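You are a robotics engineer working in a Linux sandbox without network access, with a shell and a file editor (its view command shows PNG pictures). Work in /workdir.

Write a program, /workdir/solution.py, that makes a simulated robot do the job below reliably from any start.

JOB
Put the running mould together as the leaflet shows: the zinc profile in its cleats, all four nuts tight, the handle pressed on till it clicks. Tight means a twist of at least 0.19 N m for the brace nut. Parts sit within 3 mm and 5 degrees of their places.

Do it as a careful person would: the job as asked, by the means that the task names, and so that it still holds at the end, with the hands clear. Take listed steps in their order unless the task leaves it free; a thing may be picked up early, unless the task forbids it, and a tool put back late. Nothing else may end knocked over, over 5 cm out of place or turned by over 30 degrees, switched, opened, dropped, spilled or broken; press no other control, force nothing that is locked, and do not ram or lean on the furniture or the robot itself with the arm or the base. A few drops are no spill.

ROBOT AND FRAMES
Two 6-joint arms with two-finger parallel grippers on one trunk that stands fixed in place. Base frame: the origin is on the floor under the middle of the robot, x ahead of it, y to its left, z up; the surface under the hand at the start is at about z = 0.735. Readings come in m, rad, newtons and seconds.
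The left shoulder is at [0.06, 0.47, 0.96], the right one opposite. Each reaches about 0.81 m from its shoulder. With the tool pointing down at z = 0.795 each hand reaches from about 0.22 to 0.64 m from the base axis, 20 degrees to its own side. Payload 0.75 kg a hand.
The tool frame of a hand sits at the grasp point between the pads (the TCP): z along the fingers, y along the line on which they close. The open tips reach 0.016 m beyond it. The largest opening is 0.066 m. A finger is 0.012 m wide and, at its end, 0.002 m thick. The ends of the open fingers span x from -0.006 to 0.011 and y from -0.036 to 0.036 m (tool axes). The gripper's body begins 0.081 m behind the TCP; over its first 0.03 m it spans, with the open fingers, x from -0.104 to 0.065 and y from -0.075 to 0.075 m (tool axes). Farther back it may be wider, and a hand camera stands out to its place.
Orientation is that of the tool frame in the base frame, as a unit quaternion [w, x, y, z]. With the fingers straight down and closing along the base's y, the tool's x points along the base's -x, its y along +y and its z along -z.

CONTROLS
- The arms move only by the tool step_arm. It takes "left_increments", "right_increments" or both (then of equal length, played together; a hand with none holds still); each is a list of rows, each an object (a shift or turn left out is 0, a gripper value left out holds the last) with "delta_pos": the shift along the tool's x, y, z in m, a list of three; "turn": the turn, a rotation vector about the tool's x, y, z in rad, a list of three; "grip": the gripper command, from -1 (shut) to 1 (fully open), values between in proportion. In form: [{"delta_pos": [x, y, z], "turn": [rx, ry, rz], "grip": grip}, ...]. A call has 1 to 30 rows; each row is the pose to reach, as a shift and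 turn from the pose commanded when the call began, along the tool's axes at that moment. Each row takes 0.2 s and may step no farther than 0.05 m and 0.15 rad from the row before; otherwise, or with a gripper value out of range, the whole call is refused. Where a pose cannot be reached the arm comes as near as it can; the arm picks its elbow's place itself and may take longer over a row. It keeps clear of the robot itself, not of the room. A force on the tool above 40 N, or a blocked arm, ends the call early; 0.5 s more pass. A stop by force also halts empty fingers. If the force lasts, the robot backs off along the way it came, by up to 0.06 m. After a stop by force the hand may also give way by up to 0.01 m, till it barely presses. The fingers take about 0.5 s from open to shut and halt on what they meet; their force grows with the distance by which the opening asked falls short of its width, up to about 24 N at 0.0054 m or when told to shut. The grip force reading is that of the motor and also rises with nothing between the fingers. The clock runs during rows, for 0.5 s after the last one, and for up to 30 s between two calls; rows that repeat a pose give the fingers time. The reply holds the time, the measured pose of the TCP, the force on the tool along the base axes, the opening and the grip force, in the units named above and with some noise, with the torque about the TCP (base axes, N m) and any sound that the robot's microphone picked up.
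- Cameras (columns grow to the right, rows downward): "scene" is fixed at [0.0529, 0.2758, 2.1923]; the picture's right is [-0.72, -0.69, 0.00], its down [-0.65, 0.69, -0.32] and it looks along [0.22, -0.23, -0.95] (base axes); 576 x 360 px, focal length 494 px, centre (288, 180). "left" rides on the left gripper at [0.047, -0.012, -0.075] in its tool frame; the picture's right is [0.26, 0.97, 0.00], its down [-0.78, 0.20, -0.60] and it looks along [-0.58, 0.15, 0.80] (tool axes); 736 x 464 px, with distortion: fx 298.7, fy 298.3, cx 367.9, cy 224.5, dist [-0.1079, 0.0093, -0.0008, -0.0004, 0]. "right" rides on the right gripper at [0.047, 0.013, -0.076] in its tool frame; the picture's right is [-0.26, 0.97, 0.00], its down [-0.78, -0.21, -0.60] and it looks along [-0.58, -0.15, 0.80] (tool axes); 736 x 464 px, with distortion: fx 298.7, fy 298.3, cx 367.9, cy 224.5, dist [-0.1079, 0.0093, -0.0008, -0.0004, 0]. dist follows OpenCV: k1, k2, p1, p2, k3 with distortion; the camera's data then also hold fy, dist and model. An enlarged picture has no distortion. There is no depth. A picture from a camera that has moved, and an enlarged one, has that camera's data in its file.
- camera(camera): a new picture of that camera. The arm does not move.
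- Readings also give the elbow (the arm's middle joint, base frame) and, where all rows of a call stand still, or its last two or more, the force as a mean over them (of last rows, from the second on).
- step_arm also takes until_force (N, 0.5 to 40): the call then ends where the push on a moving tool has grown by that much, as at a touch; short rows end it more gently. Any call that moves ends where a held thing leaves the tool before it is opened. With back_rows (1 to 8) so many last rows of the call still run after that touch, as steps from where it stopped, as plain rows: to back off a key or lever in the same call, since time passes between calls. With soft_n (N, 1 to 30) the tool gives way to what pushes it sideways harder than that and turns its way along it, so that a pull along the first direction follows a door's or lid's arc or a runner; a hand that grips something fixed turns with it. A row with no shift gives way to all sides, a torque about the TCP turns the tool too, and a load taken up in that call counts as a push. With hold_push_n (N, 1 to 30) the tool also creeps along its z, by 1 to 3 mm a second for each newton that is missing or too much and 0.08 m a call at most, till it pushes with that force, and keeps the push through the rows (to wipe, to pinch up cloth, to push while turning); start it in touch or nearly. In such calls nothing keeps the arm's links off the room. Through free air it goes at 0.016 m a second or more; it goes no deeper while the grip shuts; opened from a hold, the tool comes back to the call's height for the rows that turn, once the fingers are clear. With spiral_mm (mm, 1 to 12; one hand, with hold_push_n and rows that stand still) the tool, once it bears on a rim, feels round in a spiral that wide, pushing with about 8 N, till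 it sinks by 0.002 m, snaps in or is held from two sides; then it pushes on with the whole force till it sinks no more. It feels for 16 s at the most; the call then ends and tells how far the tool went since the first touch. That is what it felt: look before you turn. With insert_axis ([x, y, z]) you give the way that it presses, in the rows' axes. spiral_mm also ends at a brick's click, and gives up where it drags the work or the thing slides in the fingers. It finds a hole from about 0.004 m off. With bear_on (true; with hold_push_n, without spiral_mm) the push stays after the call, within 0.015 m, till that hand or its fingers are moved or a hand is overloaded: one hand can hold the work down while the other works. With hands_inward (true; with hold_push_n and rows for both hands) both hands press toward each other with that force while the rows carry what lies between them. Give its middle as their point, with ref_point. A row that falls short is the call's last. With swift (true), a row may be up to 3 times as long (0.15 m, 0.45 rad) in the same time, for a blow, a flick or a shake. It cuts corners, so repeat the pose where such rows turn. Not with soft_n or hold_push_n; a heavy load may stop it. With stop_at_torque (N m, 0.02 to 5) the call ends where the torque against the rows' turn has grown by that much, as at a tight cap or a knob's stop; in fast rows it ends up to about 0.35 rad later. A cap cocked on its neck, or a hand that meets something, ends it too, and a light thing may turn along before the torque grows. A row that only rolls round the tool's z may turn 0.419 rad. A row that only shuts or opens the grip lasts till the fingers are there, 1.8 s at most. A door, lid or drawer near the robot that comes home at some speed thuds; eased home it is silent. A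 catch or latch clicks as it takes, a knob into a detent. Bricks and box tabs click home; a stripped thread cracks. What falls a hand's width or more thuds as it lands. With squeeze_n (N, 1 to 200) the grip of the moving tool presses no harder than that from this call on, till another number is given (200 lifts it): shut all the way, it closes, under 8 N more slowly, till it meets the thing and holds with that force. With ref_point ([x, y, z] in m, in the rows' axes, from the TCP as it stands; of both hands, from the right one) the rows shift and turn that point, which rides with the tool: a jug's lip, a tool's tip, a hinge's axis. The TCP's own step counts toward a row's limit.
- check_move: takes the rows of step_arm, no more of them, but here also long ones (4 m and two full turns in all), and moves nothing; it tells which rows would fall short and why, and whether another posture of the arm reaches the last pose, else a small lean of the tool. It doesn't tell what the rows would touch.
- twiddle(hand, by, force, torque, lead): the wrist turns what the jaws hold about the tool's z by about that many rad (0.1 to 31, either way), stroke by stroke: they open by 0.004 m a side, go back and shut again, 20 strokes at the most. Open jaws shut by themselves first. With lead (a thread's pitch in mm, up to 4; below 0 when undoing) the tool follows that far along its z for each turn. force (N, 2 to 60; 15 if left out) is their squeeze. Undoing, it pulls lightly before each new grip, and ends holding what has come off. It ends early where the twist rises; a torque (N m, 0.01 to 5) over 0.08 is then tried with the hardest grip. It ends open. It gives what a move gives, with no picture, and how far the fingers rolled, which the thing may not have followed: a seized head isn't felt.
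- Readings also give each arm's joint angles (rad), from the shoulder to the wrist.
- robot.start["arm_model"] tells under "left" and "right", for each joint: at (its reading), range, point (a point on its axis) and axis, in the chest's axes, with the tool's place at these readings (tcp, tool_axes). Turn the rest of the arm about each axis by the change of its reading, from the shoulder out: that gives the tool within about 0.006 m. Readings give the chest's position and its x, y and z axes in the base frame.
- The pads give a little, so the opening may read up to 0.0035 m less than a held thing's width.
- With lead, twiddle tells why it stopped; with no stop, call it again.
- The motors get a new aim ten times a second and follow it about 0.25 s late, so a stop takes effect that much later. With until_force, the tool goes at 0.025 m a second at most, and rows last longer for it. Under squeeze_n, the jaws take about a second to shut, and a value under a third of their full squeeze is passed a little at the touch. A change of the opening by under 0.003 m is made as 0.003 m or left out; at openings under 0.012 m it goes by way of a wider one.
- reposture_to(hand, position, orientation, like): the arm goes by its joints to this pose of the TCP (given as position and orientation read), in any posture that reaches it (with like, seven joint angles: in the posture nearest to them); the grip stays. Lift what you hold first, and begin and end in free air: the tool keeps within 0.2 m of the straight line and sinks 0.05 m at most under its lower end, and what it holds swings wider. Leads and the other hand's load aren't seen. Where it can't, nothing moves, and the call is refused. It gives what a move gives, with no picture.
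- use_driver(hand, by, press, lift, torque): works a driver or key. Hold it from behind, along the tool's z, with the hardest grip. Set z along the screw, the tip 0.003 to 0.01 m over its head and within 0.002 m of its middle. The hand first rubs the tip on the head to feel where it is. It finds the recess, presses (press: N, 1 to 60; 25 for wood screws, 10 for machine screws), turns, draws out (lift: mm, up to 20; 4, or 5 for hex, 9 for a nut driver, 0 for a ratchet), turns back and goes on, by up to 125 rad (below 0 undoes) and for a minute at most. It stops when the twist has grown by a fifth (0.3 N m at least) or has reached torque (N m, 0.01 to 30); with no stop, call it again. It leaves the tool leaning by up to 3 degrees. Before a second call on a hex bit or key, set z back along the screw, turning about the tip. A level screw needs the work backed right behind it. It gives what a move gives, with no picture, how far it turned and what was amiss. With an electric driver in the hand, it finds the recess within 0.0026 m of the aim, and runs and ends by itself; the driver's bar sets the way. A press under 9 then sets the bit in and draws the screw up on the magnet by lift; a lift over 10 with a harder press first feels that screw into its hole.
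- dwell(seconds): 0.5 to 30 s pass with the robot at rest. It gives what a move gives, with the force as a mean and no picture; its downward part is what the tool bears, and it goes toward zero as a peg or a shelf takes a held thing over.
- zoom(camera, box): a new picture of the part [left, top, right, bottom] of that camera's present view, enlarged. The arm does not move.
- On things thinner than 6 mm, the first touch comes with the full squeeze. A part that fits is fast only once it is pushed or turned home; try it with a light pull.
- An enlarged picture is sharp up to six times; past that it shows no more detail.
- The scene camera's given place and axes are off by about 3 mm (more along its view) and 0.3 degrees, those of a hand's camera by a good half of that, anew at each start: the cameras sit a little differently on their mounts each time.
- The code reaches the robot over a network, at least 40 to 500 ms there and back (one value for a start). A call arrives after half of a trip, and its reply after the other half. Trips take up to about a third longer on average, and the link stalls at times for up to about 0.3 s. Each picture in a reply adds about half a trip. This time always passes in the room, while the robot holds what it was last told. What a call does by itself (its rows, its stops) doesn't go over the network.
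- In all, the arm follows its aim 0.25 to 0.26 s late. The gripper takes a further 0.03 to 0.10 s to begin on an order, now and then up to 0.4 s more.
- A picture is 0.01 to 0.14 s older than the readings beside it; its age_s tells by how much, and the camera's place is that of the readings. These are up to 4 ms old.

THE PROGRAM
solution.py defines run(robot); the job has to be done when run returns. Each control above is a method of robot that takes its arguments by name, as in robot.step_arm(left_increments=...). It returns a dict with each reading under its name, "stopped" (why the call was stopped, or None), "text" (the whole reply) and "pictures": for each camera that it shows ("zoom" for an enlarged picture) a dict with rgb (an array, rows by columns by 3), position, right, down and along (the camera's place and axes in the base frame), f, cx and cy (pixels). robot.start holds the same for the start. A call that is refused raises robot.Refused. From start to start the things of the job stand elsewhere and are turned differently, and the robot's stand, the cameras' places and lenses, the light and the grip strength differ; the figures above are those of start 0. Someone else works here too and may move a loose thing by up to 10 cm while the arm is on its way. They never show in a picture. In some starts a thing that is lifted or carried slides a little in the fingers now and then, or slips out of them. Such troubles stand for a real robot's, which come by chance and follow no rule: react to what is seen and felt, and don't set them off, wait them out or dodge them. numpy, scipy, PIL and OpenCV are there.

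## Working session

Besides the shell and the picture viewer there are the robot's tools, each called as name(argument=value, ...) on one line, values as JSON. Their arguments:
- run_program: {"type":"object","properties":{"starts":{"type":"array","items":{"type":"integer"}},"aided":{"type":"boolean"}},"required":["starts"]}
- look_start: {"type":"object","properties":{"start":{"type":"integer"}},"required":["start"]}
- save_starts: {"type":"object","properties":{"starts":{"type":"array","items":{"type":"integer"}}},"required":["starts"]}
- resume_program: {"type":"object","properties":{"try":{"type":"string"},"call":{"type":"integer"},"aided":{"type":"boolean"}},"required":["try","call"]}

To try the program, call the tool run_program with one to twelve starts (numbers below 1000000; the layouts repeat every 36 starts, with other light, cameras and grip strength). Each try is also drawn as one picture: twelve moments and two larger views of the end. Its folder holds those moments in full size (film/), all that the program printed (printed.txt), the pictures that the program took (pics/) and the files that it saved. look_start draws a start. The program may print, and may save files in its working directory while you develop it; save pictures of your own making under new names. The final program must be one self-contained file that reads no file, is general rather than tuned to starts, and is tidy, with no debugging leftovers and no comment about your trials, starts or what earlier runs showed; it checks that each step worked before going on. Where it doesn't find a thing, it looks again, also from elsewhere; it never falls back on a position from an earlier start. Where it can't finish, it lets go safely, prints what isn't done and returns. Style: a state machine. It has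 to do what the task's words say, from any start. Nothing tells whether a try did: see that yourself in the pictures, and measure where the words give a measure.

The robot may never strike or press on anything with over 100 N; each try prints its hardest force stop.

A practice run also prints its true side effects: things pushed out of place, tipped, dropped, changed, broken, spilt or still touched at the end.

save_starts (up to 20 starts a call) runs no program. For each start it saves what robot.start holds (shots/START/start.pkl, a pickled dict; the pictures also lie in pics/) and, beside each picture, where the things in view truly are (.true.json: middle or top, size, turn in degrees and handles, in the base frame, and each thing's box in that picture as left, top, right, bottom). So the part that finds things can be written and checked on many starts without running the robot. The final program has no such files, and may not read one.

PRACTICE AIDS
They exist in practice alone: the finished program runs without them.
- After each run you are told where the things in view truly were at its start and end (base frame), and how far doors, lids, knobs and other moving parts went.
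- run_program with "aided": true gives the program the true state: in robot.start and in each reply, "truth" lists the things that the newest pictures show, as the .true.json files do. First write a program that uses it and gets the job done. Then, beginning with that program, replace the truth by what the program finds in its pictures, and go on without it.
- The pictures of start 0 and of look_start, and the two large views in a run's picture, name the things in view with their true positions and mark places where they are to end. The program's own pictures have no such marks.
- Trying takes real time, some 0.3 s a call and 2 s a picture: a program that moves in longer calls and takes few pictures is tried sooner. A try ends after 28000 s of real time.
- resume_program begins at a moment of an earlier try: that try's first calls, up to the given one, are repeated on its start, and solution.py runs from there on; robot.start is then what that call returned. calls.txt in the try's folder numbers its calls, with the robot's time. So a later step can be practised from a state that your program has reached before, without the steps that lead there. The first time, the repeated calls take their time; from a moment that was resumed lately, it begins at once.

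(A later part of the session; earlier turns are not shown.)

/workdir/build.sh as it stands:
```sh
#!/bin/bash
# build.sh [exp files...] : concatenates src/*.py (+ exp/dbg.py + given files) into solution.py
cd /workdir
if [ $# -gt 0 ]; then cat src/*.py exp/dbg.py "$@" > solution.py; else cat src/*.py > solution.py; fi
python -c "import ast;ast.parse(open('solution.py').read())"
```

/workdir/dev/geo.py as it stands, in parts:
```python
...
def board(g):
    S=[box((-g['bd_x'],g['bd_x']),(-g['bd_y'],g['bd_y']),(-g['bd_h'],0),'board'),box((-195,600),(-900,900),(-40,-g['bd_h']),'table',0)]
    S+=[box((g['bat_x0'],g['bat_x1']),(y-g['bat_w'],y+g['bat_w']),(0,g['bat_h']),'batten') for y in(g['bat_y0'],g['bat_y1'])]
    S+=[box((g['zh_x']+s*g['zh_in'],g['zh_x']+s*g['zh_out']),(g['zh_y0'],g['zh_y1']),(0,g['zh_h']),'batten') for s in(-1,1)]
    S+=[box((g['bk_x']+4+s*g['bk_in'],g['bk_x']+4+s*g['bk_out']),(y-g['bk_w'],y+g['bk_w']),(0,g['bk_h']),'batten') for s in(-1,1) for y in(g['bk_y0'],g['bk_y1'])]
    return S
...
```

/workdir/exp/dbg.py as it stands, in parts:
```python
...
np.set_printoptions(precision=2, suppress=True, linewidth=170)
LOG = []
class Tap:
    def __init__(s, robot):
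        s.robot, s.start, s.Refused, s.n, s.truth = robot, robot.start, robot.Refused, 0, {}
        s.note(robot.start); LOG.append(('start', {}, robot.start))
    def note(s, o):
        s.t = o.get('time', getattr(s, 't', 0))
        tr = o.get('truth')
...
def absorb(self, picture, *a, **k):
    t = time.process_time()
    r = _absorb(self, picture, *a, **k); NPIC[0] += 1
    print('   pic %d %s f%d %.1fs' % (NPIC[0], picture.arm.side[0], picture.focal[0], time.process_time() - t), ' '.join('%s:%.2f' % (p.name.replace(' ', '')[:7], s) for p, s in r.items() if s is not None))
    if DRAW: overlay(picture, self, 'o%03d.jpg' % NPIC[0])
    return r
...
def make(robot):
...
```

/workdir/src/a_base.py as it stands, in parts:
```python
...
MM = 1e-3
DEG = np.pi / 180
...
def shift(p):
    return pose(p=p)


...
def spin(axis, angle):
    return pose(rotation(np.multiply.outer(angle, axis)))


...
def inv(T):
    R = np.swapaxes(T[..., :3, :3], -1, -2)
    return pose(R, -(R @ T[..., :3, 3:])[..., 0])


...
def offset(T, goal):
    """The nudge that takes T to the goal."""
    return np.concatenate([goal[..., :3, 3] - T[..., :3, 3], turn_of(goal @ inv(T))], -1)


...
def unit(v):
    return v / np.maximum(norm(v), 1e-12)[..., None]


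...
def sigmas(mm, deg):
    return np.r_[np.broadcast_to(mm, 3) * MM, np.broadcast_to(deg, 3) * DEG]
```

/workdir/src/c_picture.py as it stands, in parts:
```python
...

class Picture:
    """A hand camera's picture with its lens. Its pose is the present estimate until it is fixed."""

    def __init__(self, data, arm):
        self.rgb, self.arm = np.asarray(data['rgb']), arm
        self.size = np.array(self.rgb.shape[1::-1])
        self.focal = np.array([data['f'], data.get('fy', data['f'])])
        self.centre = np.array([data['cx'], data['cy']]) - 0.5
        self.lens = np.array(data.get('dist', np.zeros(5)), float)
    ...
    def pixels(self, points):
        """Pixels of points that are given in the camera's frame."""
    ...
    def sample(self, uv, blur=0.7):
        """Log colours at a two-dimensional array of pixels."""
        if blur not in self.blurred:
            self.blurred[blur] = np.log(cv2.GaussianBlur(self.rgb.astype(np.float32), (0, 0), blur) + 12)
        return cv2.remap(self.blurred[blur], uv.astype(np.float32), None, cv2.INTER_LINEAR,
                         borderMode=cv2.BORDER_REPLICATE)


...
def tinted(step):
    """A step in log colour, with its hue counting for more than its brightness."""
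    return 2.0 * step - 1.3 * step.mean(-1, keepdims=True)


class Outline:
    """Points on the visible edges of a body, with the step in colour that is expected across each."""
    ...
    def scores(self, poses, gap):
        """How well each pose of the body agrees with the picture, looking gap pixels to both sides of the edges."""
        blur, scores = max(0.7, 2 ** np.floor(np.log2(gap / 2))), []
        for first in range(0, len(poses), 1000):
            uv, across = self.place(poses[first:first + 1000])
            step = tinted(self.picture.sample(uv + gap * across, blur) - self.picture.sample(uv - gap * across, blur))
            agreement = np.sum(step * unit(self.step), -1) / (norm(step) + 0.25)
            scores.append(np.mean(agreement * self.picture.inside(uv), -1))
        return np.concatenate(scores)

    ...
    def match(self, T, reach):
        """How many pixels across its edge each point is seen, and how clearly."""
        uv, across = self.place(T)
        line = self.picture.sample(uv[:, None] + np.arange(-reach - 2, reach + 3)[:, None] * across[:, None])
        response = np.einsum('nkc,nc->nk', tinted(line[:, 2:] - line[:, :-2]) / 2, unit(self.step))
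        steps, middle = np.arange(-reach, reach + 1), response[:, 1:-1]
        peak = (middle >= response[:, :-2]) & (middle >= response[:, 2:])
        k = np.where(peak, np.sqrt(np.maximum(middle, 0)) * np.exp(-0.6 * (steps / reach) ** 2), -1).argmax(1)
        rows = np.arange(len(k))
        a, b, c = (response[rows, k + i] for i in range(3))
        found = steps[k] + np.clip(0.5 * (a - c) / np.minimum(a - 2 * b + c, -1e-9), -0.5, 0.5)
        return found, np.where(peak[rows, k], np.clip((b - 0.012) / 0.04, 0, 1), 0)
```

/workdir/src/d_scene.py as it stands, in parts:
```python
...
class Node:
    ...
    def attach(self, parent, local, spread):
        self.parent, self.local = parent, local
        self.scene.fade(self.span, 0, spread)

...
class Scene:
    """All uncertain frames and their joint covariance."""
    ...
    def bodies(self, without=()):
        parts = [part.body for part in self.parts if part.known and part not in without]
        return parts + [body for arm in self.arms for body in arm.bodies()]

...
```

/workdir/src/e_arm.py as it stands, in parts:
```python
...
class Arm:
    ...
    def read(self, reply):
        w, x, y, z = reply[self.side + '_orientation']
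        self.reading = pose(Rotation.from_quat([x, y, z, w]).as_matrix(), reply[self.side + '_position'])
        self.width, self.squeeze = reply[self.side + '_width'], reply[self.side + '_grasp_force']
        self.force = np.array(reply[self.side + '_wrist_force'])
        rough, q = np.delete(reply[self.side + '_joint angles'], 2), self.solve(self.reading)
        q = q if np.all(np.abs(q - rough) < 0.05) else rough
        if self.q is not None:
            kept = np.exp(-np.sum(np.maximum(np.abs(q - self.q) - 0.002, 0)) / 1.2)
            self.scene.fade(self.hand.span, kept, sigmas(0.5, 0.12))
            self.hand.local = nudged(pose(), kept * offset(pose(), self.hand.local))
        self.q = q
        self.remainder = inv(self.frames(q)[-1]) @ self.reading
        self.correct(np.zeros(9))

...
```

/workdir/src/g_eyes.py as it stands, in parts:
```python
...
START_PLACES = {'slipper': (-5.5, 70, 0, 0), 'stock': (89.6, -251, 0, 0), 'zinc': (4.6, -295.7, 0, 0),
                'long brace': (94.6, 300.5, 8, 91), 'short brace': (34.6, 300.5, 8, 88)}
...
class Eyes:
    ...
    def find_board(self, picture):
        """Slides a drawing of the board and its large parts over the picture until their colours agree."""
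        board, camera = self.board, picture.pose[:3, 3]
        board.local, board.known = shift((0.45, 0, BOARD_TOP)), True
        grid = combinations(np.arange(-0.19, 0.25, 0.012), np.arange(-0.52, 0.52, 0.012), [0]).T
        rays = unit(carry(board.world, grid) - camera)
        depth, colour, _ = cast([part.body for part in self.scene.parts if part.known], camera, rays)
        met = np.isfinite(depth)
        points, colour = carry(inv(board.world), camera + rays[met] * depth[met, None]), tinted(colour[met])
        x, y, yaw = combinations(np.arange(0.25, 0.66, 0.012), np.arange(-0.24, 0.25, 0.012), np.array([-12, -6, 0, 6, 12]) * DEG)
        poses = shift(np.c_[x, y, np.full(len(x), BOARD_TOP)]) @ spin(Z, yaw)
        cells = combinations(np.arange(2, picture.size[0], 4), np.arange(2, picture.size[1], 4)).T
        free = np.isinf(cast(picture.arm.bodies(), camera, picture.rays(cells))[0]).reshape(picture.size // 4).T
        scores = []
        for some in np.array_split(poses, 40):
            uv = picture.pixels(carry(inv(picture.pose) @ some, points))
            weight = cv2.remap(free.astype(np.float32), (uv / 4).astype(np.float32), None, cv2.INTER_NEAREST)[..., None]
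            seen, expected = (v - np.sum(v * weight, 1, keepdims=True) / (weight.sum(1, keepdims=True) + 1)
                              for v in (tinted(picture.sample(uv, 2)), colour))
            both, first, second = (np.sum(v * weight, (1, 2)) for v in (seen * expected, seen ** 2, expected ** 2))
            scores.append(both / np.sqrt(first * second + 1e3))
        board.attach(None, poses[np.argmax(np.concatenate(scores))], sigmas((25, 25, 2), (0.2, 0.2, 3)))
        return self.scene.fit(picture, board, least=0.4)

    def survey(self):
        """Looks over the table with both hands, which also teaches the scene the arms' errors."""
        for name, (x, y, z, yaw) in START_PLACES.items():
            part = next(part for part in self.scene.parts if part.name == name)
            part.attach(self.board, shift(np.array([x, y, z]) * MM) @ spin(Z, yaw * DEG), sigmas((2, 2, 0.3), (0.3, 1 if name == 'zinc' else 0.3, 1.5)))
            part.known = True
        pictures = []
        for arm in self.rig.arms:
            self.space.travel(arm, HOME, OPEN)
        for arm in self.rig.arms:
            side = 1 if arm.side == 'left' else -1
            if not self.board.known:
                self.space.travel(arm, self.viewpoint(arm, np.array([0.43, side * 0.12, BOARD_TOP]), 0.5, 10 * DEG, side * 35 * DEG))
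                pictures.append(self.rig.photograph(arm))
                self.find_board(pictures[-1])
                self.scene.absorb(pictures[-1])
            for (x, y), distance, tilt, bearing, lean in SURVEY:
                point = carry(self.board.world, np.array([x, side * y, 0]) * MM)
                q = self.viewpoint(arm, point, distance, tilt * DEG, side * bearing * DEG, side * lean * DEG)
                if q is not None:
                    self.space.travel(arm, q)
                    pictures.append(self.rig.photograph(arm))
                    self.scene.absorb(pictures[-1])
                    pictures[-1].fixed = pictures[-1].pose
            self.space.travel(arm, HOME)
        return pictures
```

run_program(starts=[3,5,16,28,32,35], aided=true)

```text
start 3: the program ran to its end; ended at 152 s after 84 calls; force stops 0; side effects: none; picture: runs/012_start3/film.png
truly, at the start (base frame, m): stock middle [0.536, -0.21, 0.797], turned -90.0 degrees; zinc profile middle [0.456, -0.185, 0.795], turned -90.0 degrees; pillar middle [0.354, 0.37, 0.774], turned 66.0 degrees; long brace middle [0.545, 0.41, 0.757], turned -89.0 degrees; pillar middle [0.583, 0.299, 0.774], turned -14.0 degrees; short brace middle [0.485, 0.41, 0.757], turned -92.0 degrees; brace nut middle [0.26, 0.406, 0.746], turned -86.0 degrees; brace nut middle [0.425, 0.341, 0.752], turned 102.0 degrees; brace nut middle [0.402, -0.253, 0.752], turned -152.0 degrees; brace nut middle [0.516, 0.006, 0.752], turned -11.0 degrees; red handle middle [0.364, -0.204, 0.758], turned 170.0 degrees; slipper middle [0.445, 0.18, 0.797], turned -90.0 degrees; running mould work board middle [0.45, 0.11, 0.749], turned -90.0 degrees; leaflet middle [0.77, 0.107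, 0.868], turned -94.0 degrees
truly, at the end (base frame, m): stock middle [0.536, -0.21, 0.797], turned -90.0 degrees; zinc profile middle [0.456, -0.185, 0.795], turned -90.0 degrees; pillar middle [0.354, 0.37, 0.774], turned 66.0 degrees; long brace middle [0.545, 0.41, 0.757], turned -89.0 degrees; pillar middle [0.583, 0.299, 0.774], turned -14.0 degrees; short brace middle [0.485, 0.41, 0.757], turned -92.0 degrees; brace nut middle [0.26, 0.406, 0.746], turned -86.0 degrees; brace nut middle [0.425, 0.341, 0.752], turned 102.0 degrees; brace nut middle [0.402, -0.253, 0.752], turned -152.0 degrees; brace nut middle [0.516, 0.006, 0.752], turned -11.0 degrees; red handle middle [0.364, -0.204, 0.758], turned 170.0 degrees; slipper middle [0.445, 0.18, 0.797], turned -90.0 degrees
   pic 1 l f298 0.2s board:0.87 slipper:0.96 longbra:0.99 zinc:0.23 shortbr:0.98
   pic 2 l f298 0.2s board:0.97 slipper:0.92 longbra:1.00 stock:0.91 shortbr:0.99
   pic 3 l f298 0.1s board:0.75 slipper:0.90 stock:0.78 longbra:0.79 shortbr:0.93
   pic 4 l f298 0.1s board:1.00 slipper:0.86 longbra:1.00
   pic 5 l f298 0.1s board:1.00 longbra:0.99 shortbr:1.00
   pic 6 l f298 0.1s board:0.98 longbra:0.94 shortbr:1.00
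   pic 7 l f298 0.1s board:0.94 slipper:1.00 longbra:0.93 shortbr:0.94
   pic 8 l f298 0.1s board:0.90 slipper:1.00 longbra:0.95 shortbr:0.99
   pic 9 l f298 0.2s board:0.95 slipper:0.99 longbra:1.00 stock:0.73 zinc:0.71
   pic 10 r f298 0.4s board:0.92 stock:0.81 slipper:0.83 zinc:0.84 shortbr:0.96
   pic 11 r f298 0.2s board:0.94 slipper:0.73 stock:0.69 zinc:0.68 longbra:0.87 shortbr:0.93
   pic 12 r f298 0.2s board:0.95 stock:0.93 zinc:0.97 slipper:0.67 longbra:0.89
   pic 13 r f298 0.1s board:0.92 stock:0.77 zinc:0.95
   pic 14 r f298 0.1s board:0.89 stock:0.71 zinc:0.83
   pic 15 r f298 0.1s board:0.96 stock:0.62 slipper:0.75 zinc:0.94
   pic 16 r f298 0.1s board:0.88 stock:0.67 zinc:0.86
   pic 17 r f298 0.1s board:0.95 stock:0.91 slipper:0.74 longbra:0.90 shortbr:0.96
left [ 0.57  0.5  -0.32 -3.7   0.42 -0.12] [-5.52 -0.88 -0.79] [-0.68  0.49  0.48  0.09 -0.35 -0.06]
right [-0.55  0.22  0.16  3.19  0.82 -0.84] [4.98 0.27 2.84] [ 2.67 -0.19 -1.55 -0.06  0.01 -0.04]
   pic 18 l f298 0.1s board:0.96 slipper:0.99 longbra:0.99 shortbr:0.98
   pic 19 l f298 0.1s board:0.96 slipper:0.83 longbra:0.99 shortbr:0.99
   pic 20 l f298 0.1s board:0.97 slipper:0.97 longbra:1.00 shortbr:0.98
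   pic 21 l f298 0.1s board:0.94 longbra:0.99 slipper:1.00
   pic 22 l f298 0.1s board:0.93 slipper:0.96 longbra:0.99 shortbr:0.99
   pic 23 l f298 0.2s board:0.89 slipper:0.77 longbra:0.92 shortbr:0.95 stock:0.79 zinc:0.74
   pic 24 l f298 0.1s board:0.91 slipper:1.00 longbra:0.98 shortbr:0.93
   pic 25 l f298 0.2s board:0.91 slipper:0.85 longbra:1.00 shortbr:1.00
   pic 26 r f298 0.1s board:0.91 stock:0.66 zinc:0.81 slipper:0.83 longbra:0.96 shortbr:0.94
   pic 27 r f298 0.1s board:0.91 stock:0.73 zinc:0.81
   pic 28 r f298 0.1s board:0.93 stock:0.84 slipper:0.67 longbra:0.95 shortbr:0.95
   pic 29 r f298 0.2s board:0.98 slipper:0.75 stock:0.77 zinc:0.74 longbra:0.83
   pic 30 r f298 0.2s board:0.95 stock:0.70 zinc:0.91 slipper:0.83 longbra:0.98 shortbr:0.99
   pic 31 r f298 0.1s board:0.90 stock:0.60 zinc:0.73 slipper:0.71

start 5: the program ran to its end; ended at 140 s after 84 calls; force stops 0; side effects: none; picture: runs/012_start5/film.png
truly, at the start (base frame, m): stock middle [0.636, -0.21, 0.797], turned -90.0 degrees; zinc profile middle [0.556, -0.185, 0.795], turned -90.0 degrees; pillar middle [0.43, 0.286, 0.774], turned 123.0 degrees; long brace middle [0.645, 0.41, 0.757], turned -89.0 degrees; pillar middle [0.532, 0.276, 0.774], turned -36.0 degrees; short brace middle [0.585, 0.41, 0.757], turned -92.0 degrees; brace nut middle [0.361, 0.225, 0.747], turned -154.0 degrees; brace nut middle [0.478, 0.503, 0.752], turned 39.0 degrees; brace nut middle [0.517, -0.105, 0.752], turned 58.0 degrees; red handle middle [0.456, -0.145, 0.758], turned -105.0 degrees; running mould work board middle [0.55, 0.11, 0.749], turned -90.0 degrees; slipper middle [0.545, 0.18, 0.797], turned -90.0 degrees
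truly, at the end (base frame, m): stock middle [0.636, -0.21, 0.797], turned -90.0 degrees; zinc profile middle [0.556, -0.185, 0.795], turned -90.0 degrees; pillar middle [0.43, 0.286, 0.774], turned 123.0 degrees; long brace middle [0.645, 0.41, 0.757], turned -89.0 degrees; pillar middle [0.532, 0.276, 0.774], turned -36.0 degrees; short brace middle [0.585, 0.41, 0.757], turned -92.0 degrees; brace nut middle [0.361, 0.225, 0.747], turned -154.0 degrees; brace nut middle [0.478, 0.503, 0.752], turned 39.0 degrees; brace nut middle [0.517, -0.105, 0.752], turned 58.0 degrees; red handle middle [0.456, -0.145, 0.758], turned -105.0 degrees
   pic 1 l f298 0.1s board:0.92 slipper:0.86 longbra:0.96 shortbr:1.00
   pic 2 l f298 0.2s board:0.97 slipper:1.00 longbra:0.99 stock:0.78 shortbr:1.00
   pic 3 l f298 0.2s board:0.82 slipper:0.88 stock:0.96 longbra:0.84 shortbr:0.98
   pic 4 l f298 0.1s board:0.99 slipper:0.94 longbra:0.99 shortbr:1.00
   pic 5 l f298 0.1s board:1.00 longbra:1.00 shortbr:1.00
   pic 6 l f298 0.1s board:1.00 longbra:0.87 shortbr:0.97
   pic 7 l f298 0.1s board:0.98 longbra:0.82 shortbr:0.91
   pic 8 l f298 0.2s board:0.86 slipper:0.94 longbra:0.84 shortbr:0.96
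   pic 9 l f298 0.1s board:0.95 slipper:0.98 longbra:1.00 stock:0.71 zinc:0.54
   pic 10 r f298 0.3s board:0.68 slipper:0.70 stock:0.69 zinc:0.68 longbra:0.97 shortbr:0.91
   pic 11 r f298 0.2s board:0.76 slipper:0.60 stock:0.66 zinc:0.55 longbra:0.96 shortbr:0.81
   pic 12 r f298 0.1s board:0.88 stock:0.63 zinc:0.23 slipper:0.71
   pic 13 r f298 0.1s board:0.93 stock:0.61 zinc:0.80
   pic 14 r f298 0.2s board:0.73 stock:0.51 zinc:0.75
   pic 15 r f298 0.1s board:0.74 stock:0.61 zinc:0.62
   pic 16 r f298 0.1s board:0.87 stock:0.61 zinc:0.89
   pic 17 r f298 0.1s board:0.90 stock:0.57 zinc:0.83 slipper:0.62 longbra:0.91 shortbr:0.80
left [-0.33  0.26 -0.07  1.69 -1.15  0.64] [1.69 1.61 0.31] [ 0.03  1.8   2.66  0.03 -0.28  0.01]
right [ 0.57  0.12 -0.02 -1.74 -0.95  2.83] [-1.54 -1.37  1.  ] [-2.36  0.32  2.57 -0.1  -0.08  0.02]
   pic 18 l f298 0.1s board:0.90 slipper:0.97 longbra:0.97 shortbr:0.98
   pic 19 l f298 0.2s board:0.82 slipper:0.73 longbra:0.84 shortbr:0.94 stock:0.74 zinc:0.23
   pic 20 l f298 0.1s board:0.98 slipper:0.89 longbra:0.95 shortbr:0.98
   pic 21 l f298 0.2s board:0.92 slipper:0.85 longbra:0.87 shortbr:0.97
   pic 22 l f298 0.1s board:0.95 slipper:0.81 longbra:0.88 shortbr:0.96
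   pic 23 l f298 0.2s board:0.83 slipper:0.80 longbra:0.95 shortbr:0.85 stock:0.71 zinc:0.52
   pic 24 l f298 0.1s board:0.92 longbra:0.65 shortbr:0.89
   pic 25 l f298 0.1s board:0.86 slipper:0.69 longbra:0.97 shortbr:0.78
   pic 26 r f298 0.2s board:0.94 stock:0.68 zinc:0.82 slipper:0.56 longbra:0.92
   pic 27 r f298 0.1s board:0.85 stock:0.63 zinc:0.68 slipper:0.73
   pic 28 r f298 0.2s board:0.78 stock:0.70 zinc:0.92 slipper:0.54 longbra:0.97 shortbr:0.92
   pic 29 r f298 0.2s board:0.66 stock:0.60 slipper:0.23 zinc:0.23
   pic 30 r f298 0.1s board:0.93 stock:0.64 zinc:1.00
   pic 31 r f298 0.1s board:0.82 stock:0.53 zinc:0.67

start 16: the program ran to its end; ended at 161 s after 84 calls; force stops 0; side effects: none; picture: runs/012_start16/film.png
truly, at the start (base frame, m): stock middle [0.486, -0.41, 0.797], turned -90.0 degrees; zinc profile middle [0.406, -0.385, 0.795], turned -90.0 degrees; pillar middle [0.291, 0.349, 0.774], turned 39.0 degrees; long brace middle [0.495, 0.21, 0.757], turned -89.0 degrees; pillar middle [0.337, 0.348, 0.774], turned 165.0 degrees; short brace middle [0.435, 0.21, 0.757], turned -92.0 degrees; brace nut middle [0.259, 0.055, 0.752], turned 32.0 degrees; brace nut middle [0.255, 0.132, 0.752], turned -143.0 degrees; brace nut middle [0.34, -0.451, 0.752], turned 142.0 degrees; brace nut middle [0.589, -0.436, 0.747], turned -78.0 degrees; red handle middle [0.357, -0.312, 0.758], turned 162.0 degrees; slipper middle [0.395, -0.02, 0.797], turned -90.0 degrees; running mould work board middle [0.4, -0.09, 0.749], turned -90.0 degrees
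truly, at the end (base frame, m): stock middle [0.486, -0.41, 0.797], turned -90.0 degrees; zinc profile middle [0.406, -0.385, 0.795], turned -90.0 degrees; pillar middle [0.291, 0.349, 0.774], turned 39.0 degrees; long brace middle [0.495, 0.21, 0.757], turned -89.0 degrees; pillar middle [0.337, 0.348, 0.774], turned 165.0 degrees; short brace middle [0.435, 0.21, 0.757], turned -92.0 degrees; brace nut middle [0.259, 0.055, 0.752], turned 32.0 degrees; brace nut middle [0.255, 0.132, 0.752], turned -143.0 degrees; brace nut middle [0.34, -0.451, 0.752], turned 142.0 degrees; brace nut middle [0.589, -0.436, 0.747], turned -78.0 degrees; red handle middle [0.357, -0.312, 0.758], turned 162.0 degrees
   pic 1 l f298 0.3s board:0.98 slipper:0.91 longbra:1.00 shortbr:0.99 zinc:0.70
   pic 2 l f298 0.1s board:0.98 slipper:0.94 longbra:1.00 shortbr:1.00 zinc:0.69
   pic 3 l f298 0.2s board:0.96 slipper:0.88 longbra:0.93 stock:0.81 shortbr:0.82 zinc:0.68
   pic 4 l f298 0.1s board:0.98 slipper:0.86 longbra:1.00
   pic 5 l f298 0.1s board:0.97 longbra:1.00 shortbr:1.00
   pic 6 l f298 0.1s board:0.91 slipper:1.00 longbra:0.87 shortbr:0.98
   pic 7 l f298 0.1s board:0.92 slipper:0.85 longbra:0.96 shortbr:0.86
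   pic 8 l f298 0.1s board:0.98 slipper:1.00 longbra:0.98 shortbr:0.99
   pic 9 l f298 0.1s board:0.99 slipper:0.87 zinc:0.72
   pic 10 r f298 0.3s board:0.96 slipper:0.81 stock:0.85 zinc:0.81 longbra:0.97 shortbr:0.99
   pic 11 r f298 0.2s board:0.81 slipper:0.74 stock:0.75 zinc:0.67 longbra:0.95 shortbr:0.93
   pic 12 r f298 0.1s board:0.95 stock:0.89 slipper:0.65
   pic 13 r f298 0.1s board:0.92 stock:0.88 zinc:0.76
   pic 14 r f298 0.1s board:0.91 stock:0.71 zinc:0.89
   pic 15 r f298 0.1s board:0.77 stock:0.23 zinc:0.82
   pic 16 r f298 0.1s board:0.85 stock:0.60 zinc:0.61
   pic 17 r f298 0.1s board:0.91 slipper:0.67 longbra:0.98 shortbr:0.97
left [-0.03 -0.15 -0.28 -0.59  4.06  1.4 ] [ 0.34  0.19 -2.42] [-0.56 -0.04  2.19  0.07  0.07 -0.01]
right [-0.2  -0.38  0.32  1.31  1.94  1.16] [ 0.19 -1.03 -0.44] [ 2.24  2.05 -3.32 -0.21 -0.14 -0.09]
   pic 18 l f298 0.1s board:0.85 longbra:0.94 shortbr:0.94
   pic 19 l f298 0.2s board:0.85 longbra:0.95 slipper:0.83 shortbr:0.94 stock:0.73 zinc:0.52
   pic 20 l f298 0.1s board:0.82 longbra:0.98 shortbr:1.00
   pic 21 l f298 0.1s board:0.90 longbra:0.97 slipper:0.81 shortbr:0.97
   pic 22 l f298 0.2s board:0.96 slipper:0.86 longbra:0.99 shortbr:0.99
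   pic 23 l f298 0.2s board:0.95 slipper:0.84 longbra:0.98 shortbr:0.99 stock:0.86 zinc:0.57
   pic 24 l f298 0.1s board:0.95 slipper:0.91 longbra:0.98 shortbr:0.98
   pic 25 l f298 0.2s board:0.95 slipper:0.78 longbra:0.99 shortbr:1.00 stock:0.89 zinc:0.64
   pic 26 r f298 0.1s board:0.88 stock:0.65 zinc:0.83
   pic 27 r f298 0.1s board:0.84 stock:0.66 zinc:0.61
   pic 28 r f298 0.1s board:0.93 stock:0.96
   pic 29 r f298 0.1s board:0.97 stock:0.87
   pic 30 r f298 0.1s board:0.91 stock:0.75 zinc:0.71 slipper:0.77
   pic 31 r f298 0.1s board:0.84 stock:0.68 slipper:0.76 zinc:0.73

start 28: the program ran to its end; ended at 173 s after 84 calls; force stops 0; side effects: none; picture: runs/012_start28/film.png
truly, at the start (base frame, m): stock middle [0.486, -0.21, 0.797], turned -90.0 degrees; zinc profile middle [0.406, -0.185, 0.795], turned -90.0 degrees; pillar middle [0.317, 0.306, 0.774], turned 120.0 degrees; long brace middle [0.495, 0.41, 0.757], turned -89.0 degrees; pillar middle [0.629, 0.43, 0.745], turned 90.0 degrees; short brace middle [0.435, 0.41, 0.757], turned -92.0 degrees; brace nut middle [0.251, 0.549, 0.752], turned -113.0 degrees; brace nut middle [0.248, 0.352, 0.752], turned -175.0 degrees; brace nut middle [0.31, -0.15, 0.752], turned -23.0 degrees; brace nut middle [0.222, -0.101, 0.752], turned 177.0 degrees; red handle middle [0.39, -0.042, 0.758], turned -14.0 degrees; running mould work board middle [0.4, 0.11, 0.749], turned -90.0 degrees; slipper middle [0.395, 0.18, 0.797], turned -90.0 degrees; leaflet middle [0.75, 0.144, 0.868], turned -101.0 degrees
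truly, at the end (base frame, m): stock middle [0.486, -0.21, 0.797], turned -90.0 degrees; zinc profile middle [0.406, -0.185, 0.795], turned -90.0 degrees; pillar middle [0.317, 0.306, 0.774], turned 120.0 degrees; long brace middle [0.495, 0.41, 0.757], turned -89.0 degrees; pillar middle [0.629, 0.43, 0.745], turned 90.0 degrees; short brace middle [0.435, 0.41, 0.757], turned -92.0 degrees; brace nut middle [0.251, 0.549, 0.752], turned -113.0 degrees; brace nut middle [0.248, 0.352, 0.752], turned -175.0 degrees; brace nut middle [0.31, -0.15, 0.752], turned -23.0 degrees; brace nut middle [0.222, -0.101, 0.752], turned 177.0 degrees; red handle middle [0.39, -0.042, 0.758], turned -14.0 degrees; slipper middle [0.395, 0.18, 0.797], turned -90.0 degrees
   pic 1 l f298 0.2s board:0.97 slipper:0.90 longbra:0.99 zinc:0.63 shortbr:0.99
   pic 2 l f298 0.1s board:0.96 slipper:1.00 longbra:1.00 stock:0.86 shortbr:0.99
   pic 3 l f298 0.1s board:0.78 slipper:0.89 stock:0.81 longbra:0.89 shortbr:0.98
   pic 4 l f298 0.1s board:0.97 slipper:0.90 longbra:1.00
   pic 5 l f298 0.1s board:0.97 longbra:0.99 shortbr:1.00
   pic 6 l f298 0.1s board:0.97 longbra:0.89 shortbr:0.99
   pic 7 l f298 0.1s board:0.95 slipper:1.00 longbra:0.97 shortbr:0.89
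   pic 8 l f298 0.1s board:0.90 slipper:1.00 longbra:0.94 shortbr:0.99
   pic 9 l f298 0.1s board:0.95 slipper:1.00 stock:0.80 zinc:0.70
   pic 10 r f298 0.3s board:0.89 stock:0.72 slipper:0.23 zinc:0.75 shortbr:0.98
   pic 11 r f298 0.3s board:0.84 slipper:0.68 stock:0.66 zinc:0.53 longbra:0.98 shortbr:0.96
   pic 12 r f298 0.1s board:0.86 stock:0.23 slipper:0.23
   pic 13 r f298 0.1s board:0.88 stock:0.75 zinc:0.93
   pic 14 r f298 0.2s board:0.73 stock:0.54 zinc:0.71
   pic 15 r f298 0.2s board:0.68 stock:0.62 slipper:0.68 zinc:0.60
   pic 16 r f298 0.2s board:0.86 stock:0.60 zinc:0.82
   pic 17 r f298 0.1s board:0.92 slipper:0.56 longbra:0.97 shortbr:0.99
left [ 0.92  0.69 -0.04 -2.48  0.18 -0.95] [ 0.64 -3.39  3.43] [ 0.65 -0.15 -0.19 -0.01 -0.03  0.01]
right [ 1.47  0.56 -0.58 -7.11  2.77  0.13] [-0.94  3.18 -2.95] [ 2.64  0.41 -2.23  0.02  0.03 -0.11]
   pic 18 l f298 0.1s board:0.93 slipper:0.83 longbra:0.97 shortbr:0.94
   pic 19 l f298 0.3s board:0.85 slipper:0.87 longbra:0.99 shortbr:0.98 stock:0.78 zinc:0.58
   pic 20 l f298 0.1s board:0.97 longbra:0.99
   pic 21 l f298 0.1s board:0.98 longbra:1.00
   pic 22 l f298 0.1s board:0.86 longbra:1.00 shortbr:0.98
   pic 23 l f298 0.1s board:0.81 longbra:0.97 shortbr:0.92
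   pic 24 l f298 0.1s board:0.95 slipper:0.63 longbra:0.99 shortbr:0.98
   pic 25 l f298 0.2s board:0.75 slipper:0.79 longbra:0.95 shortbr:0.99 stock:0.82 zinc:0.62
   pic 26 r f298 0.2s board:0.90 stock:0.63 zinc:0.91 slipper:0.66 longbra:1.00 shortbr:0.92
   pic 27 r f298 0.1s board:0.79 stock:0.59 zinc:0.53 slipper:0.59
   pic 28 r f298 0.1s board:0.91 stock:0.83 zinc:0.75 slipper:0.63 longbra:0.66 shortbr:0.95
   pic 29 r f298 0.2s board:0.93 stock:0.67 zinc:0.61 slipper:0.52 longbra:0.88 shortbr:0.84
   pic 30 r f298 0.2s board:0.88 stock:0.75 slipper:0.67 zinc:0.49 longbra:0.99 shortbr:0.96
   pic 31 r f298 0.2s board:0.93 stock:0.64 zinc:0.60 slipper:0.50

start 32: the program ran to its end; ended at 167 s after 84 calls; force stops 0; side effects: none; picture: runs/012_start32/film.png
truly, at the start (base frame, m): stock middle [0.536, -0.36, 0.797], turned -90.0 degrees; zinc profile middle [0.456, -0.335, 0.795], turned -90.0 degrees; pillar middle [0.341, 0.458, 0.745], turned -3.0 degrees; long brace middle [0.545, 0.26, 0.757], turned -89.0 degrees; pillar middle [0.322, -0.029, 0.774], turned 12.0 degrees; short brace middle [0.485, 0.26, 0.757], turned -92.0 degrees; brace nut middle [0.303, 0.372, 0.752], turned -147.0 degrees; brace nut middle [0.351, 0.185, 0.752], turned 102.0 degrees; brace nut middle [0.435, -0.231, 0.752], turned -180.0 degrees; brace nut middle [0.652, -0.347, 0.747], turned -82.0 degrees; red handle middle [0.406, -0.377, 0.758], turned 117.0 degrees; slipper middle [0.445, 0.03, 0.797], turned -90.0 degrees; running mould work board middle [0.45, -0.04, 0.749], turned -90.0 degrees
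truly, at the end (base frame, m): stock middle [0.536, -0.36, 0.797], turned -90.0 degrees; zinc profile middle [0.456, -0.335, 0.795], turned -90.0 degrees; pillar middle [0.341, 0.458, 0.745], turned -3.0 degrees; long brace middle [0.545, 0.26, 0.757], turned -89.0 degrees; pillar middle [0.322, -0.029, 0.774], turned 12.0 degrees; short brace middle [0.485, 0.26, 0.757], turned -92.0 degrees; brace nut middle [0.303, 0.372, 0.752], turned -147.0 degrees; brace nut middle [0.351, 0.185, 0.752], turned 102.0 degrees; brace nut middle [0.435, -0.231, 0.752], turned -180.0 degrees; brace nut middle [0.652, -0.347, 0.747], turned -82.0 degrees; red handle middle [0.406, -0.377, 0.758], turned 117.0 degrees
   pic 1 l f298 0.2s board:0.99 slipper:0.91 longbra:0.97 shortbr:0.99 zinc:0.74
   pic 2 l f298 0.2s board:0.96 slipper:0.88 longbra:1.00 stock:0.85 shortbr:1.00 zinc:0.78
   pic 3 l f298 0.1s board:0.76 slipper:0.79 stock:0.78 longbra:0.84 shortbr:0.87 zinc:0.23
   pic 4 l f298 0.2s board:0.98 slipper:0.87 longbra:0.98
   pic 5 l f298 0.2s board:0.99 longbra:0.99 shortbr:1.00
   pic 6 l f298 0.1s board:1.00 slipper:1.00 longbra:0.89 shortbr:0.76
   pic 7 l f298 0.1s board:0.97 slipper:0.79 longbra:0.89 shortbr:0.83
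   pic 8 l f298 0.1s board:0.96 slipper:0.83 longbra:0.94 shortbr:0.97
   pic 9 l f298 0.1s board:0.95 slipper:0.87 stock:0.65 zinc:0.64
   pic 10 r f298 0.3s board:0.96 slipper:0.88 stock:0.76 zinc:0.88 longbra:1.00 shortbr:0.98
   pic 11 r f298 0.2s board:0.87 slipper:0.74 stock:0.80 zinc:0.62 longbra:0.91 shortbr:0.90
   pic 12 r f298 0.2s board:0.96 stock:0.93 slipper:0.80
   pic 13 r f298 0.1s board:0.95 stock:0.84 zinc:0.79
   pic 14 r f298 0.1s board:0.94 stock:0.74 zinc:0.94
   pic 15 r f298 0.1s board:0.82 stock:0.72 zinc:0.89
   pic 16 r f298 0.2s board:0.90 stock:0.67 zinc:0.83
   pic 17 r f298 0.1s board:0.88 slipper:0.74 longbra:0.98 shortbr:0.99
left [ 0.7   0.3  -0.19 -4.12  0.58  1.79] [-6.05 -0.28 -1.75] [ 0.6   2.32  0.73 -0.21 -0.13 -0.02]
right [-0.46  0.22 -0.06  2.93  1.58 -1.51] [ 5.5  -0.46  1.51] [-1.17  1.06 -1.46 -0.06 -0.08 -0.04]
   pic 18 l f298 0.1s board:0.57 shortbr:0.23
   pic 19 l f298 0.1s board:0.90 slipper:0.60 longbra:0.81 shortbr:0.85
   pic 20 l f298 0.1s board:0.91 longbra:0.93 shortbr:0.89
   pic 21 l f298 0.1s board:0.84 slipper:0.78 longbra:0.88 shortbr:0.92 stock:0.82 zinc:0.65
   pic 22 l f298 0.2s board:0.97 slipper:0.82 longbra:0.94 shortbr:1.00
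   pic 23 l f298 0.3s board:0.68 slipper:0.79 longbra:0.82 shortbr:0.92 stock:0.79 zinc:0.57
   pic 24 r f298 0.1s board:0.94 slipper:0.69 longbra:0.89 shortbr:0.99
   pic 25 r f298 0.2s board:0.96 slipper:0.71 stock:0.72 zinc:0.53 longbra:0.96 shortbr:0.98
   pic 26 r f298 0.2s board:0.92 stock:0.75 zinc:0.61 slipper:0.74 longbra:0.98 shortbr:0.96
   pic 27 r f298 0.1s board:0.95 stock:0.61 slipper:0.88 zinc:0.75
   pic 28 r f298 0.1s board:0.97 stock:0.95
   pic 29 r f298 0.1s board:0.93 stock:0.91
   pic 30 r f298 0.1s board:1.00 stock:0.70 zinc:0.86
   pic 31 r f298 0.1s board:0.86 stock:0.74 zinc:0.54

start 35: the program ran to its end; ended at 152 s after 84 calls; force stops 0; side effects: none; picture: runs/012_start35/film.png
truly, at the start (base frame, m): stock middle [0.586, -0.36, 0.797], turned -90.0 degrees; zinc profile middle [0.506, -0.335, 0.795], turned -90.0 degrees; pillar middle [0.408, 0.313, 0.774], turned 38.0 degrees; long brace middle [0.595, 0.26, 0.757], turned -89.0 degrees; pillar middle [0.346, 0.179, 0.774], turned 12.0 degrees; short brace middle [0.535, 0.26, 0.757], turned -92.0 degrees; brace nut middle [0.33, 0.059, 0.752], turned -116.0 degrees; brace nut middle [0.696, 0.24, 0.747], turned 94.0 degrees; brace nut middle [0.539, -0.315, 0.752], turned -54.0 degrees; brace nut middle [0.459, -0.122, 0.752], turned 49.0 degrees; red handle middle [0.605, -0.212, 0.758], turned 38.0 degrees; slipper middle [0.495, 0.03, 0.797], turned -90.0 degrees; running mould work board middle [0.5, -0.04, 0.749], turned -90.0 degrees
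truly, at the end (base frame, m): stock middle [0.586, -0.36, 0.797], turned -90.0 degrees; zinc profile middle [0.506, -0.335, 0.795], turned -90.0 degrees; pillar middle [0.408, 0.313, 0.774], turned 38.0 degrees; long brace middle [0.595, 0.26, 0.757], turned -89.0 degrees; pillar middle [0.346, 0.179, 0.774], turned 12.0 degrees; short brace middle [0.535, 0.26, 0.757], turned -92.0 degrees; brace nut middle [0.33, 0.059, 0.752], turned -116.0 degrees; brace nut middle [0.696, 0.24, 0.747], turned 94.0 degrees; brace nut middle [0.539, -0.315, 0.752], turned -54.0 degrees; brace nut middle [0.459, -0.122, 0.752], turned 49.0 degrees; red handle middle [0.605, -0.212, 0.758], turned 38.0 degrees
   pic 1 l f298 0.1s board:0.67 slipper:0.90 longbra:0.98 shortbr:1.00
   pic 2 l f298 0.1s board:0.97 slipper:0.90 longbra:1.00 stock:0.82 shortbr:1.00 zinc:0.69
   pic 3 l f298 0.5s board:0.83 slipper:0.79 longbra:0.85 stock:0.79 shortbr:0.87 zinc:0.70
   pic 4 l f298 0.1s board:0.99 longbra:1.00 slipper:0.88
   pic 5 l f298 0.1s board:1.00 longbra:1.00 shortbr:1.00
   pic 6 l f298 0.1s board:0.98 slipper:0.94 longbra:0.83 shortbr:0.96
   pic 7 l f298 0.1s board:0.98 slipper:0.85 longbra:0.95 shortbr:0.81
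   pic 8 l f298 0.1s board:0.94 slipper:0.88 longbra:0.94 shortbr:0.98
   pic 9 l f298 0.1s board:0.95 slipper:0.98 longbra:1.00 stock:0.70 zinc:0.51
   pic 10 r f298 0.4s board:0.92 slipper:0.86 stock:0.78 zinc:0.86 longbra:0.99 shortbr:1.00
   pic 11 r f298 0.2s board:0.74 slipper:0.77 stock:0.76 zinc:0.69 longbra:0.93
   pic 12 r f298 0.2s board:0.89 stock:0.83 slipper:0.72
   pic 13 r f298 0.1s board:0.92 stock:0.85 zinc:0.79
   pic 14 r f298 0.1s board:0.85 stock:0.62 zinc:0.86
   pic 15 r f298 0.1s board:0.80 stock:0.54 zinc:0.91
   pic 16 r f298 0.2s board:0.78 stock:0.62 zinc:0.61
   pic 17 r f298 0.1s board:0.89 slipper:0.69 longbra:0.96 shortbr:0.96
left [ 0.76  0.48 -0.65 -3.71 -0.06 -2.1 ] [-3.42 -0.97 -1.32] [-0.37 -0.31  2.27 -0.09  0.08  0.09]
right [ 0.15  0.06  0.06  0.58 -0.32 -2.86] [2.96 0.74 0.04] [ 2.71  0.98 -2.37  0.02 -0.32  0.05]
   pic 18 l f298 0.1s board:0.94 slipper:0.92 longbra:0.97 shortbr:0.98
   pic 19 l f298 0.2s board:0.83 slipper:0.75 longbra:0.96 shortbr:0.97
   pic 20 l f298 0.1s board:0.93 slipper:0.81 longbra:0.97 shortbr:0.99
   pic 21 l f298 0.1s board:0.75 slipper:0.82 longbra:0.97 shortbr:0.99 stock:0.72 zinc:0.52
   pic 22 l f298 0.1s board:0.95 slipper:0.82 longbra:0.74 stock:0.94
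   pic 23 l f298 0.2s board:0.66 slipper:0.76 longbra:0.98 shortbr:0.96 stock:0.82 zinc:0.46
   pic 24 l f298 0.1s board:0.98 longbra:1.00 shortbr:0.86
   pic 25 l f298 0.1s board:0.88 longbra:1.00 shortbr:0.90 slipper:1.00
   pic 26 r f298 0.2s board:0.93 stock:0.74 zinc:1.00 slipper:0.49 longbra:0.98
   pic 27 r f298 0.1s board:0.96 stock:0.65 zinc:0.53
   pic 28 r f298 0.1s board:0.87 slipper:0.70 stock:0.84 zinc:0.23 longbra:0.95 shortbr:0.99
   pic 29 r f298 0.1s board:0.91 slipper:0.69 zinc:0.62
   pic 30 r f298 0.1s board:0.98 stock:0.74
   pic 31 r f298 0.1s board:0.92 stock:0.69 zinc:0.23
```

```bash
cd /workdir
python - <<'E'
s=open('/workdir/exp/dbg.py').read()
s=s.replace("LOG = []\n","""LOG = []
import builtins
_out = []
def print(*a, **k):
    if not _out: _out.append(open('log.txt', 'w'))
    builtins.print(*a, file=_out[0], flush=True)
""",1)
open('/workdir/exp/dbg.py','w').write(s)
p='/workdir/src/c_picture.py'; s=open(p).read()
s=s.replace('''        """Log colours at a two-dimensional array of pixels."""
        if blur not in self.blurred:
            self.blurred[blur] = np.log(cv2.GaussianBlur(self.rgb.astype(np.float32), (0, 0), blur) + 12)
''','''        """Colours, lifted a little off black, at a two-dimensional array of pixels."""
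        if blur not in self.blurred:
            self.blurred[blur] = cv2.GaussianBlur(self.rgb.astype(np.float32), (0, 0), blur) + 12
''')
s=s.replace("step = tinted(self.picture.sample(uv + gap * across, blur) - self.picture.sample(uv - gap * across, blur))","step = tinted(np.log(self.picture.sample(uv + gap * across, blur) / self.picture.sample(uv - gap * across, blur)))")
s=s.replace('''        response = np.einsum('nkc,nc->nk', tinted(line[:, 2:] - line[:, :-2]) / 2, unit(self.step))
''','''        line = (line / line.mean(1, keepdims=True)) ** GAMMA / GAMMA
        response = np.einsum('nkc,nc->nk', tinted(line[:, 2:] - line[:, :-2]) / 2, unit(self.step))
''')
s=s.replace("class Picture:","GAMMA = 1.0\n\n\nclass Picture:")
open(p,'w').write(s)
p='/workdir/src/g_eyes.py'; s=open(p).read()
s=s.replace("tinted(picture.sample(uv, 2))","tinted(np.log(picture.sample(uv, 2)))")
s=s.replace("sigmas((2, 2, 0.3), (0.3, 1 if name == 'zinc' else 0.3, 1.5))","sigmas((2, 2, 0.05), (0.03, 1 if name == 'zinc' else 0.03, 1.5))")
s=s.replace("sigmas((25, 25, 2), (0.2, 0.2, 3))","sigmas((25, 25, 1), (0.02, 0.02, 3))")
open(p,'w').write(s)
E
cat > rp.py <<'E'
import glob,pickle,sys,time,json
for f in sorted(glob.glob('/workdir/src/*.py')): exec(compile(open(f).read(),f,'exec'))
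_p=print; _ab=Scene.absorb
exec(open('/workdir/exp/dbg.py').read())
print=_p; Scene.absorb=_ab
class Fake:
    def __init__(s,start): s.start=start
def grid(ims,cols,out,sc=1):
    H=max(i.shape[0] for i in ims);W=max(i.shape[1] for i in ims)
    ims=[cv2.copyMakeBorder(i,0,H-i.shape[0],0,W-i.shape[1],0) for i in ims]
    while len(ims)%cols: ims.append(np.zeros_like(ims[0]))
    M=np.vstack([np.hstack(ims[k:k+cols]) for k in range(0,len(ims),cols)])
    if sc!=1: M=cv2.resize(M,None,fx=sc,fy=sc,interpolation=cv2.INTER_AREA)
    cv2.imwrite(out,M)
def replay(run):
    """yields (scene, rig, space, eyes, call name, picture) for every picture of a logged run; board found on the first"""
    L=pickle.load(open(f'/workdir/runs/{run}/log.pkl','rb'))
    scene,rig,space,eyes=make(Fake(L[0][2]))
    scene.things={}
    for name,kw,o in L:
        for t in o.get('truth') or []: scene.things[tuple(t['centre'])]=t
    for name,(x,y,z,yaw) in START_PLACES.items():
        part=next(p for p in scene.parts if p.name==name)
        part.attach(eyes.board,shift(np.array([x,y,z])*MM)@spin(Z,yaw*DEG),sigmas((2,2,.05),(.03,1 if name=='zinc' else .03,1.5))); part.known=True
    for name,kw,o in L[1:]:
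        for arm in rig.arms:
            if arm.side+'_position' in o: arm.read(o)
        if name in('camera','zoom'):
            arm=rig.left if kw['camera']=='left' else rig.right
            pic=Picture(o['pictures']['zoom' if name=='zoom' else arm.side],arm)
            if not eyes.board.known: eyes.find_board(pic)
            yield scene,rig,space,eyes,name,pic
RUNS=[f'012_start{k}' for k in (3,5,16,28,32,35)]
E
cat > t.py <<'E'
exec(open('rp.py').read())
for GAMMA in (0.01,1.0,1.6,2.2):
    inn=[];bias=[];sh=[];zs=[]
    for run in RUNS[:4]:
        n=0;b=[]
        for scene,rig,space,eyes,name,pic in replay(run):
            if name=='zoom': continue
            n+=1; tcp=pic.arm.tool; before=inv(eyes.board.world)@tcp
            r=scene.absorb(pic); after=inv(eyes.board.world)@pic.arm.tool
            if n>17: inn.append(offset(before,after)/sigmas(1,1)); sh+=[v for v in r.values() if v]
            for p in scene.parts[1:]:
                if p.kind in('brace','slipper') and r.get(p):
                    o=Outline(pic,p.body,scene.bodies([p]))
                    if len(o)<12: continue
                    f,c=o.match(p.world,3); k=(c>.9)&(np.abs(f)<1.5)&(np.abs(o.step.mean(1))>.3)
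                    if k.sum()>10: b.append(np.mean(-f[k]*np.sign(o.step[k].mean(1))))
        bias.append(np.mean(b))
    print(GAMMA,'innov rms',np.sqrt(np.mean(np.square(inn),0)),'bias to dark px',np.array(bias),'share',np.mean(sh))
E
time python t.py
```

```text
0.01 innov rms [0.59 0.64 0.68 0.13 0.13 0.11] bias to dark px [0.34 0.52 0.43 0.5 ] share 0.8236164007050739
1.0 innov rms [0.48 0.56 0.57 0.11 0.11 0.08] bias to dark px [-0.01  0.14  0.04  0.12] share 0.8689906498864114
1.6 innov rms [0.45 0.55 0.55 0.11 0.1  0.07] bias to dark px [-0.19 -0.08 -0.15 -0.1 ] share 0.8629346663669513
2.2 innov rms [0.42 0.59 0.53 0.1  0.11 0.07] bias to dark px [-0.34 -0.25 -0.33 -0.27] share 0.8415361562869708
real	2m33.448s
user	2m34.285s
sys	0m5.174s
```

```bash
cd /workdir && sed -i 's/^GAMMA = 1.0/GAMMA = 1.2/' src/c_picture.py && cat > t.py <<'E'
exec(open('rp.py').read())
import copy
DATA={}
for run in RUNS:
    D=[]
    for scene,rig,space,eyes,name,pic in replay(run):
        r=scene.absorb(pic) if name!='zoom' else None
        pic.fixed=inv(eyes.board.world)@pic.pose
        B=inv(eyes.board.world)
        D.append(dict(name=name,rgb=pic.rgb,size=pic.size,focal=pic.focal,centre=pic.centre,lens=pic.lens,fixed=pic.fixed,side=pic.arm.side,tools=[B@a.tool for a in rig.arms],fore=[B@a.joints[2] for a in rig.arms]))
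    bt=[t for t in scene.things.values() if 'board' in t['name']][0]['centre']
    things=[dict(t,rel=np.array(t['centre'])-[bt[0],bt[1],.744]) for t in scene.things.values()]
    DATA[run]=(D,things,{p.name:B@p.world for p in scene.parts})
pickle.dump(DATA,open('data.pkl','wb'))
ims=[]
for run in RUNS:
    for d in DATA[run][0]:
        if d['name']=='zoom': ims.append(cv2.resize(d['rgb'][::-1,::-1,::-1][32:-32,168:-168],(160,160),interpolation=cv2.INTER_AREA))
grid(ims,12,'pics/t.png')
E
python t.py
```

```text
(no output)
```

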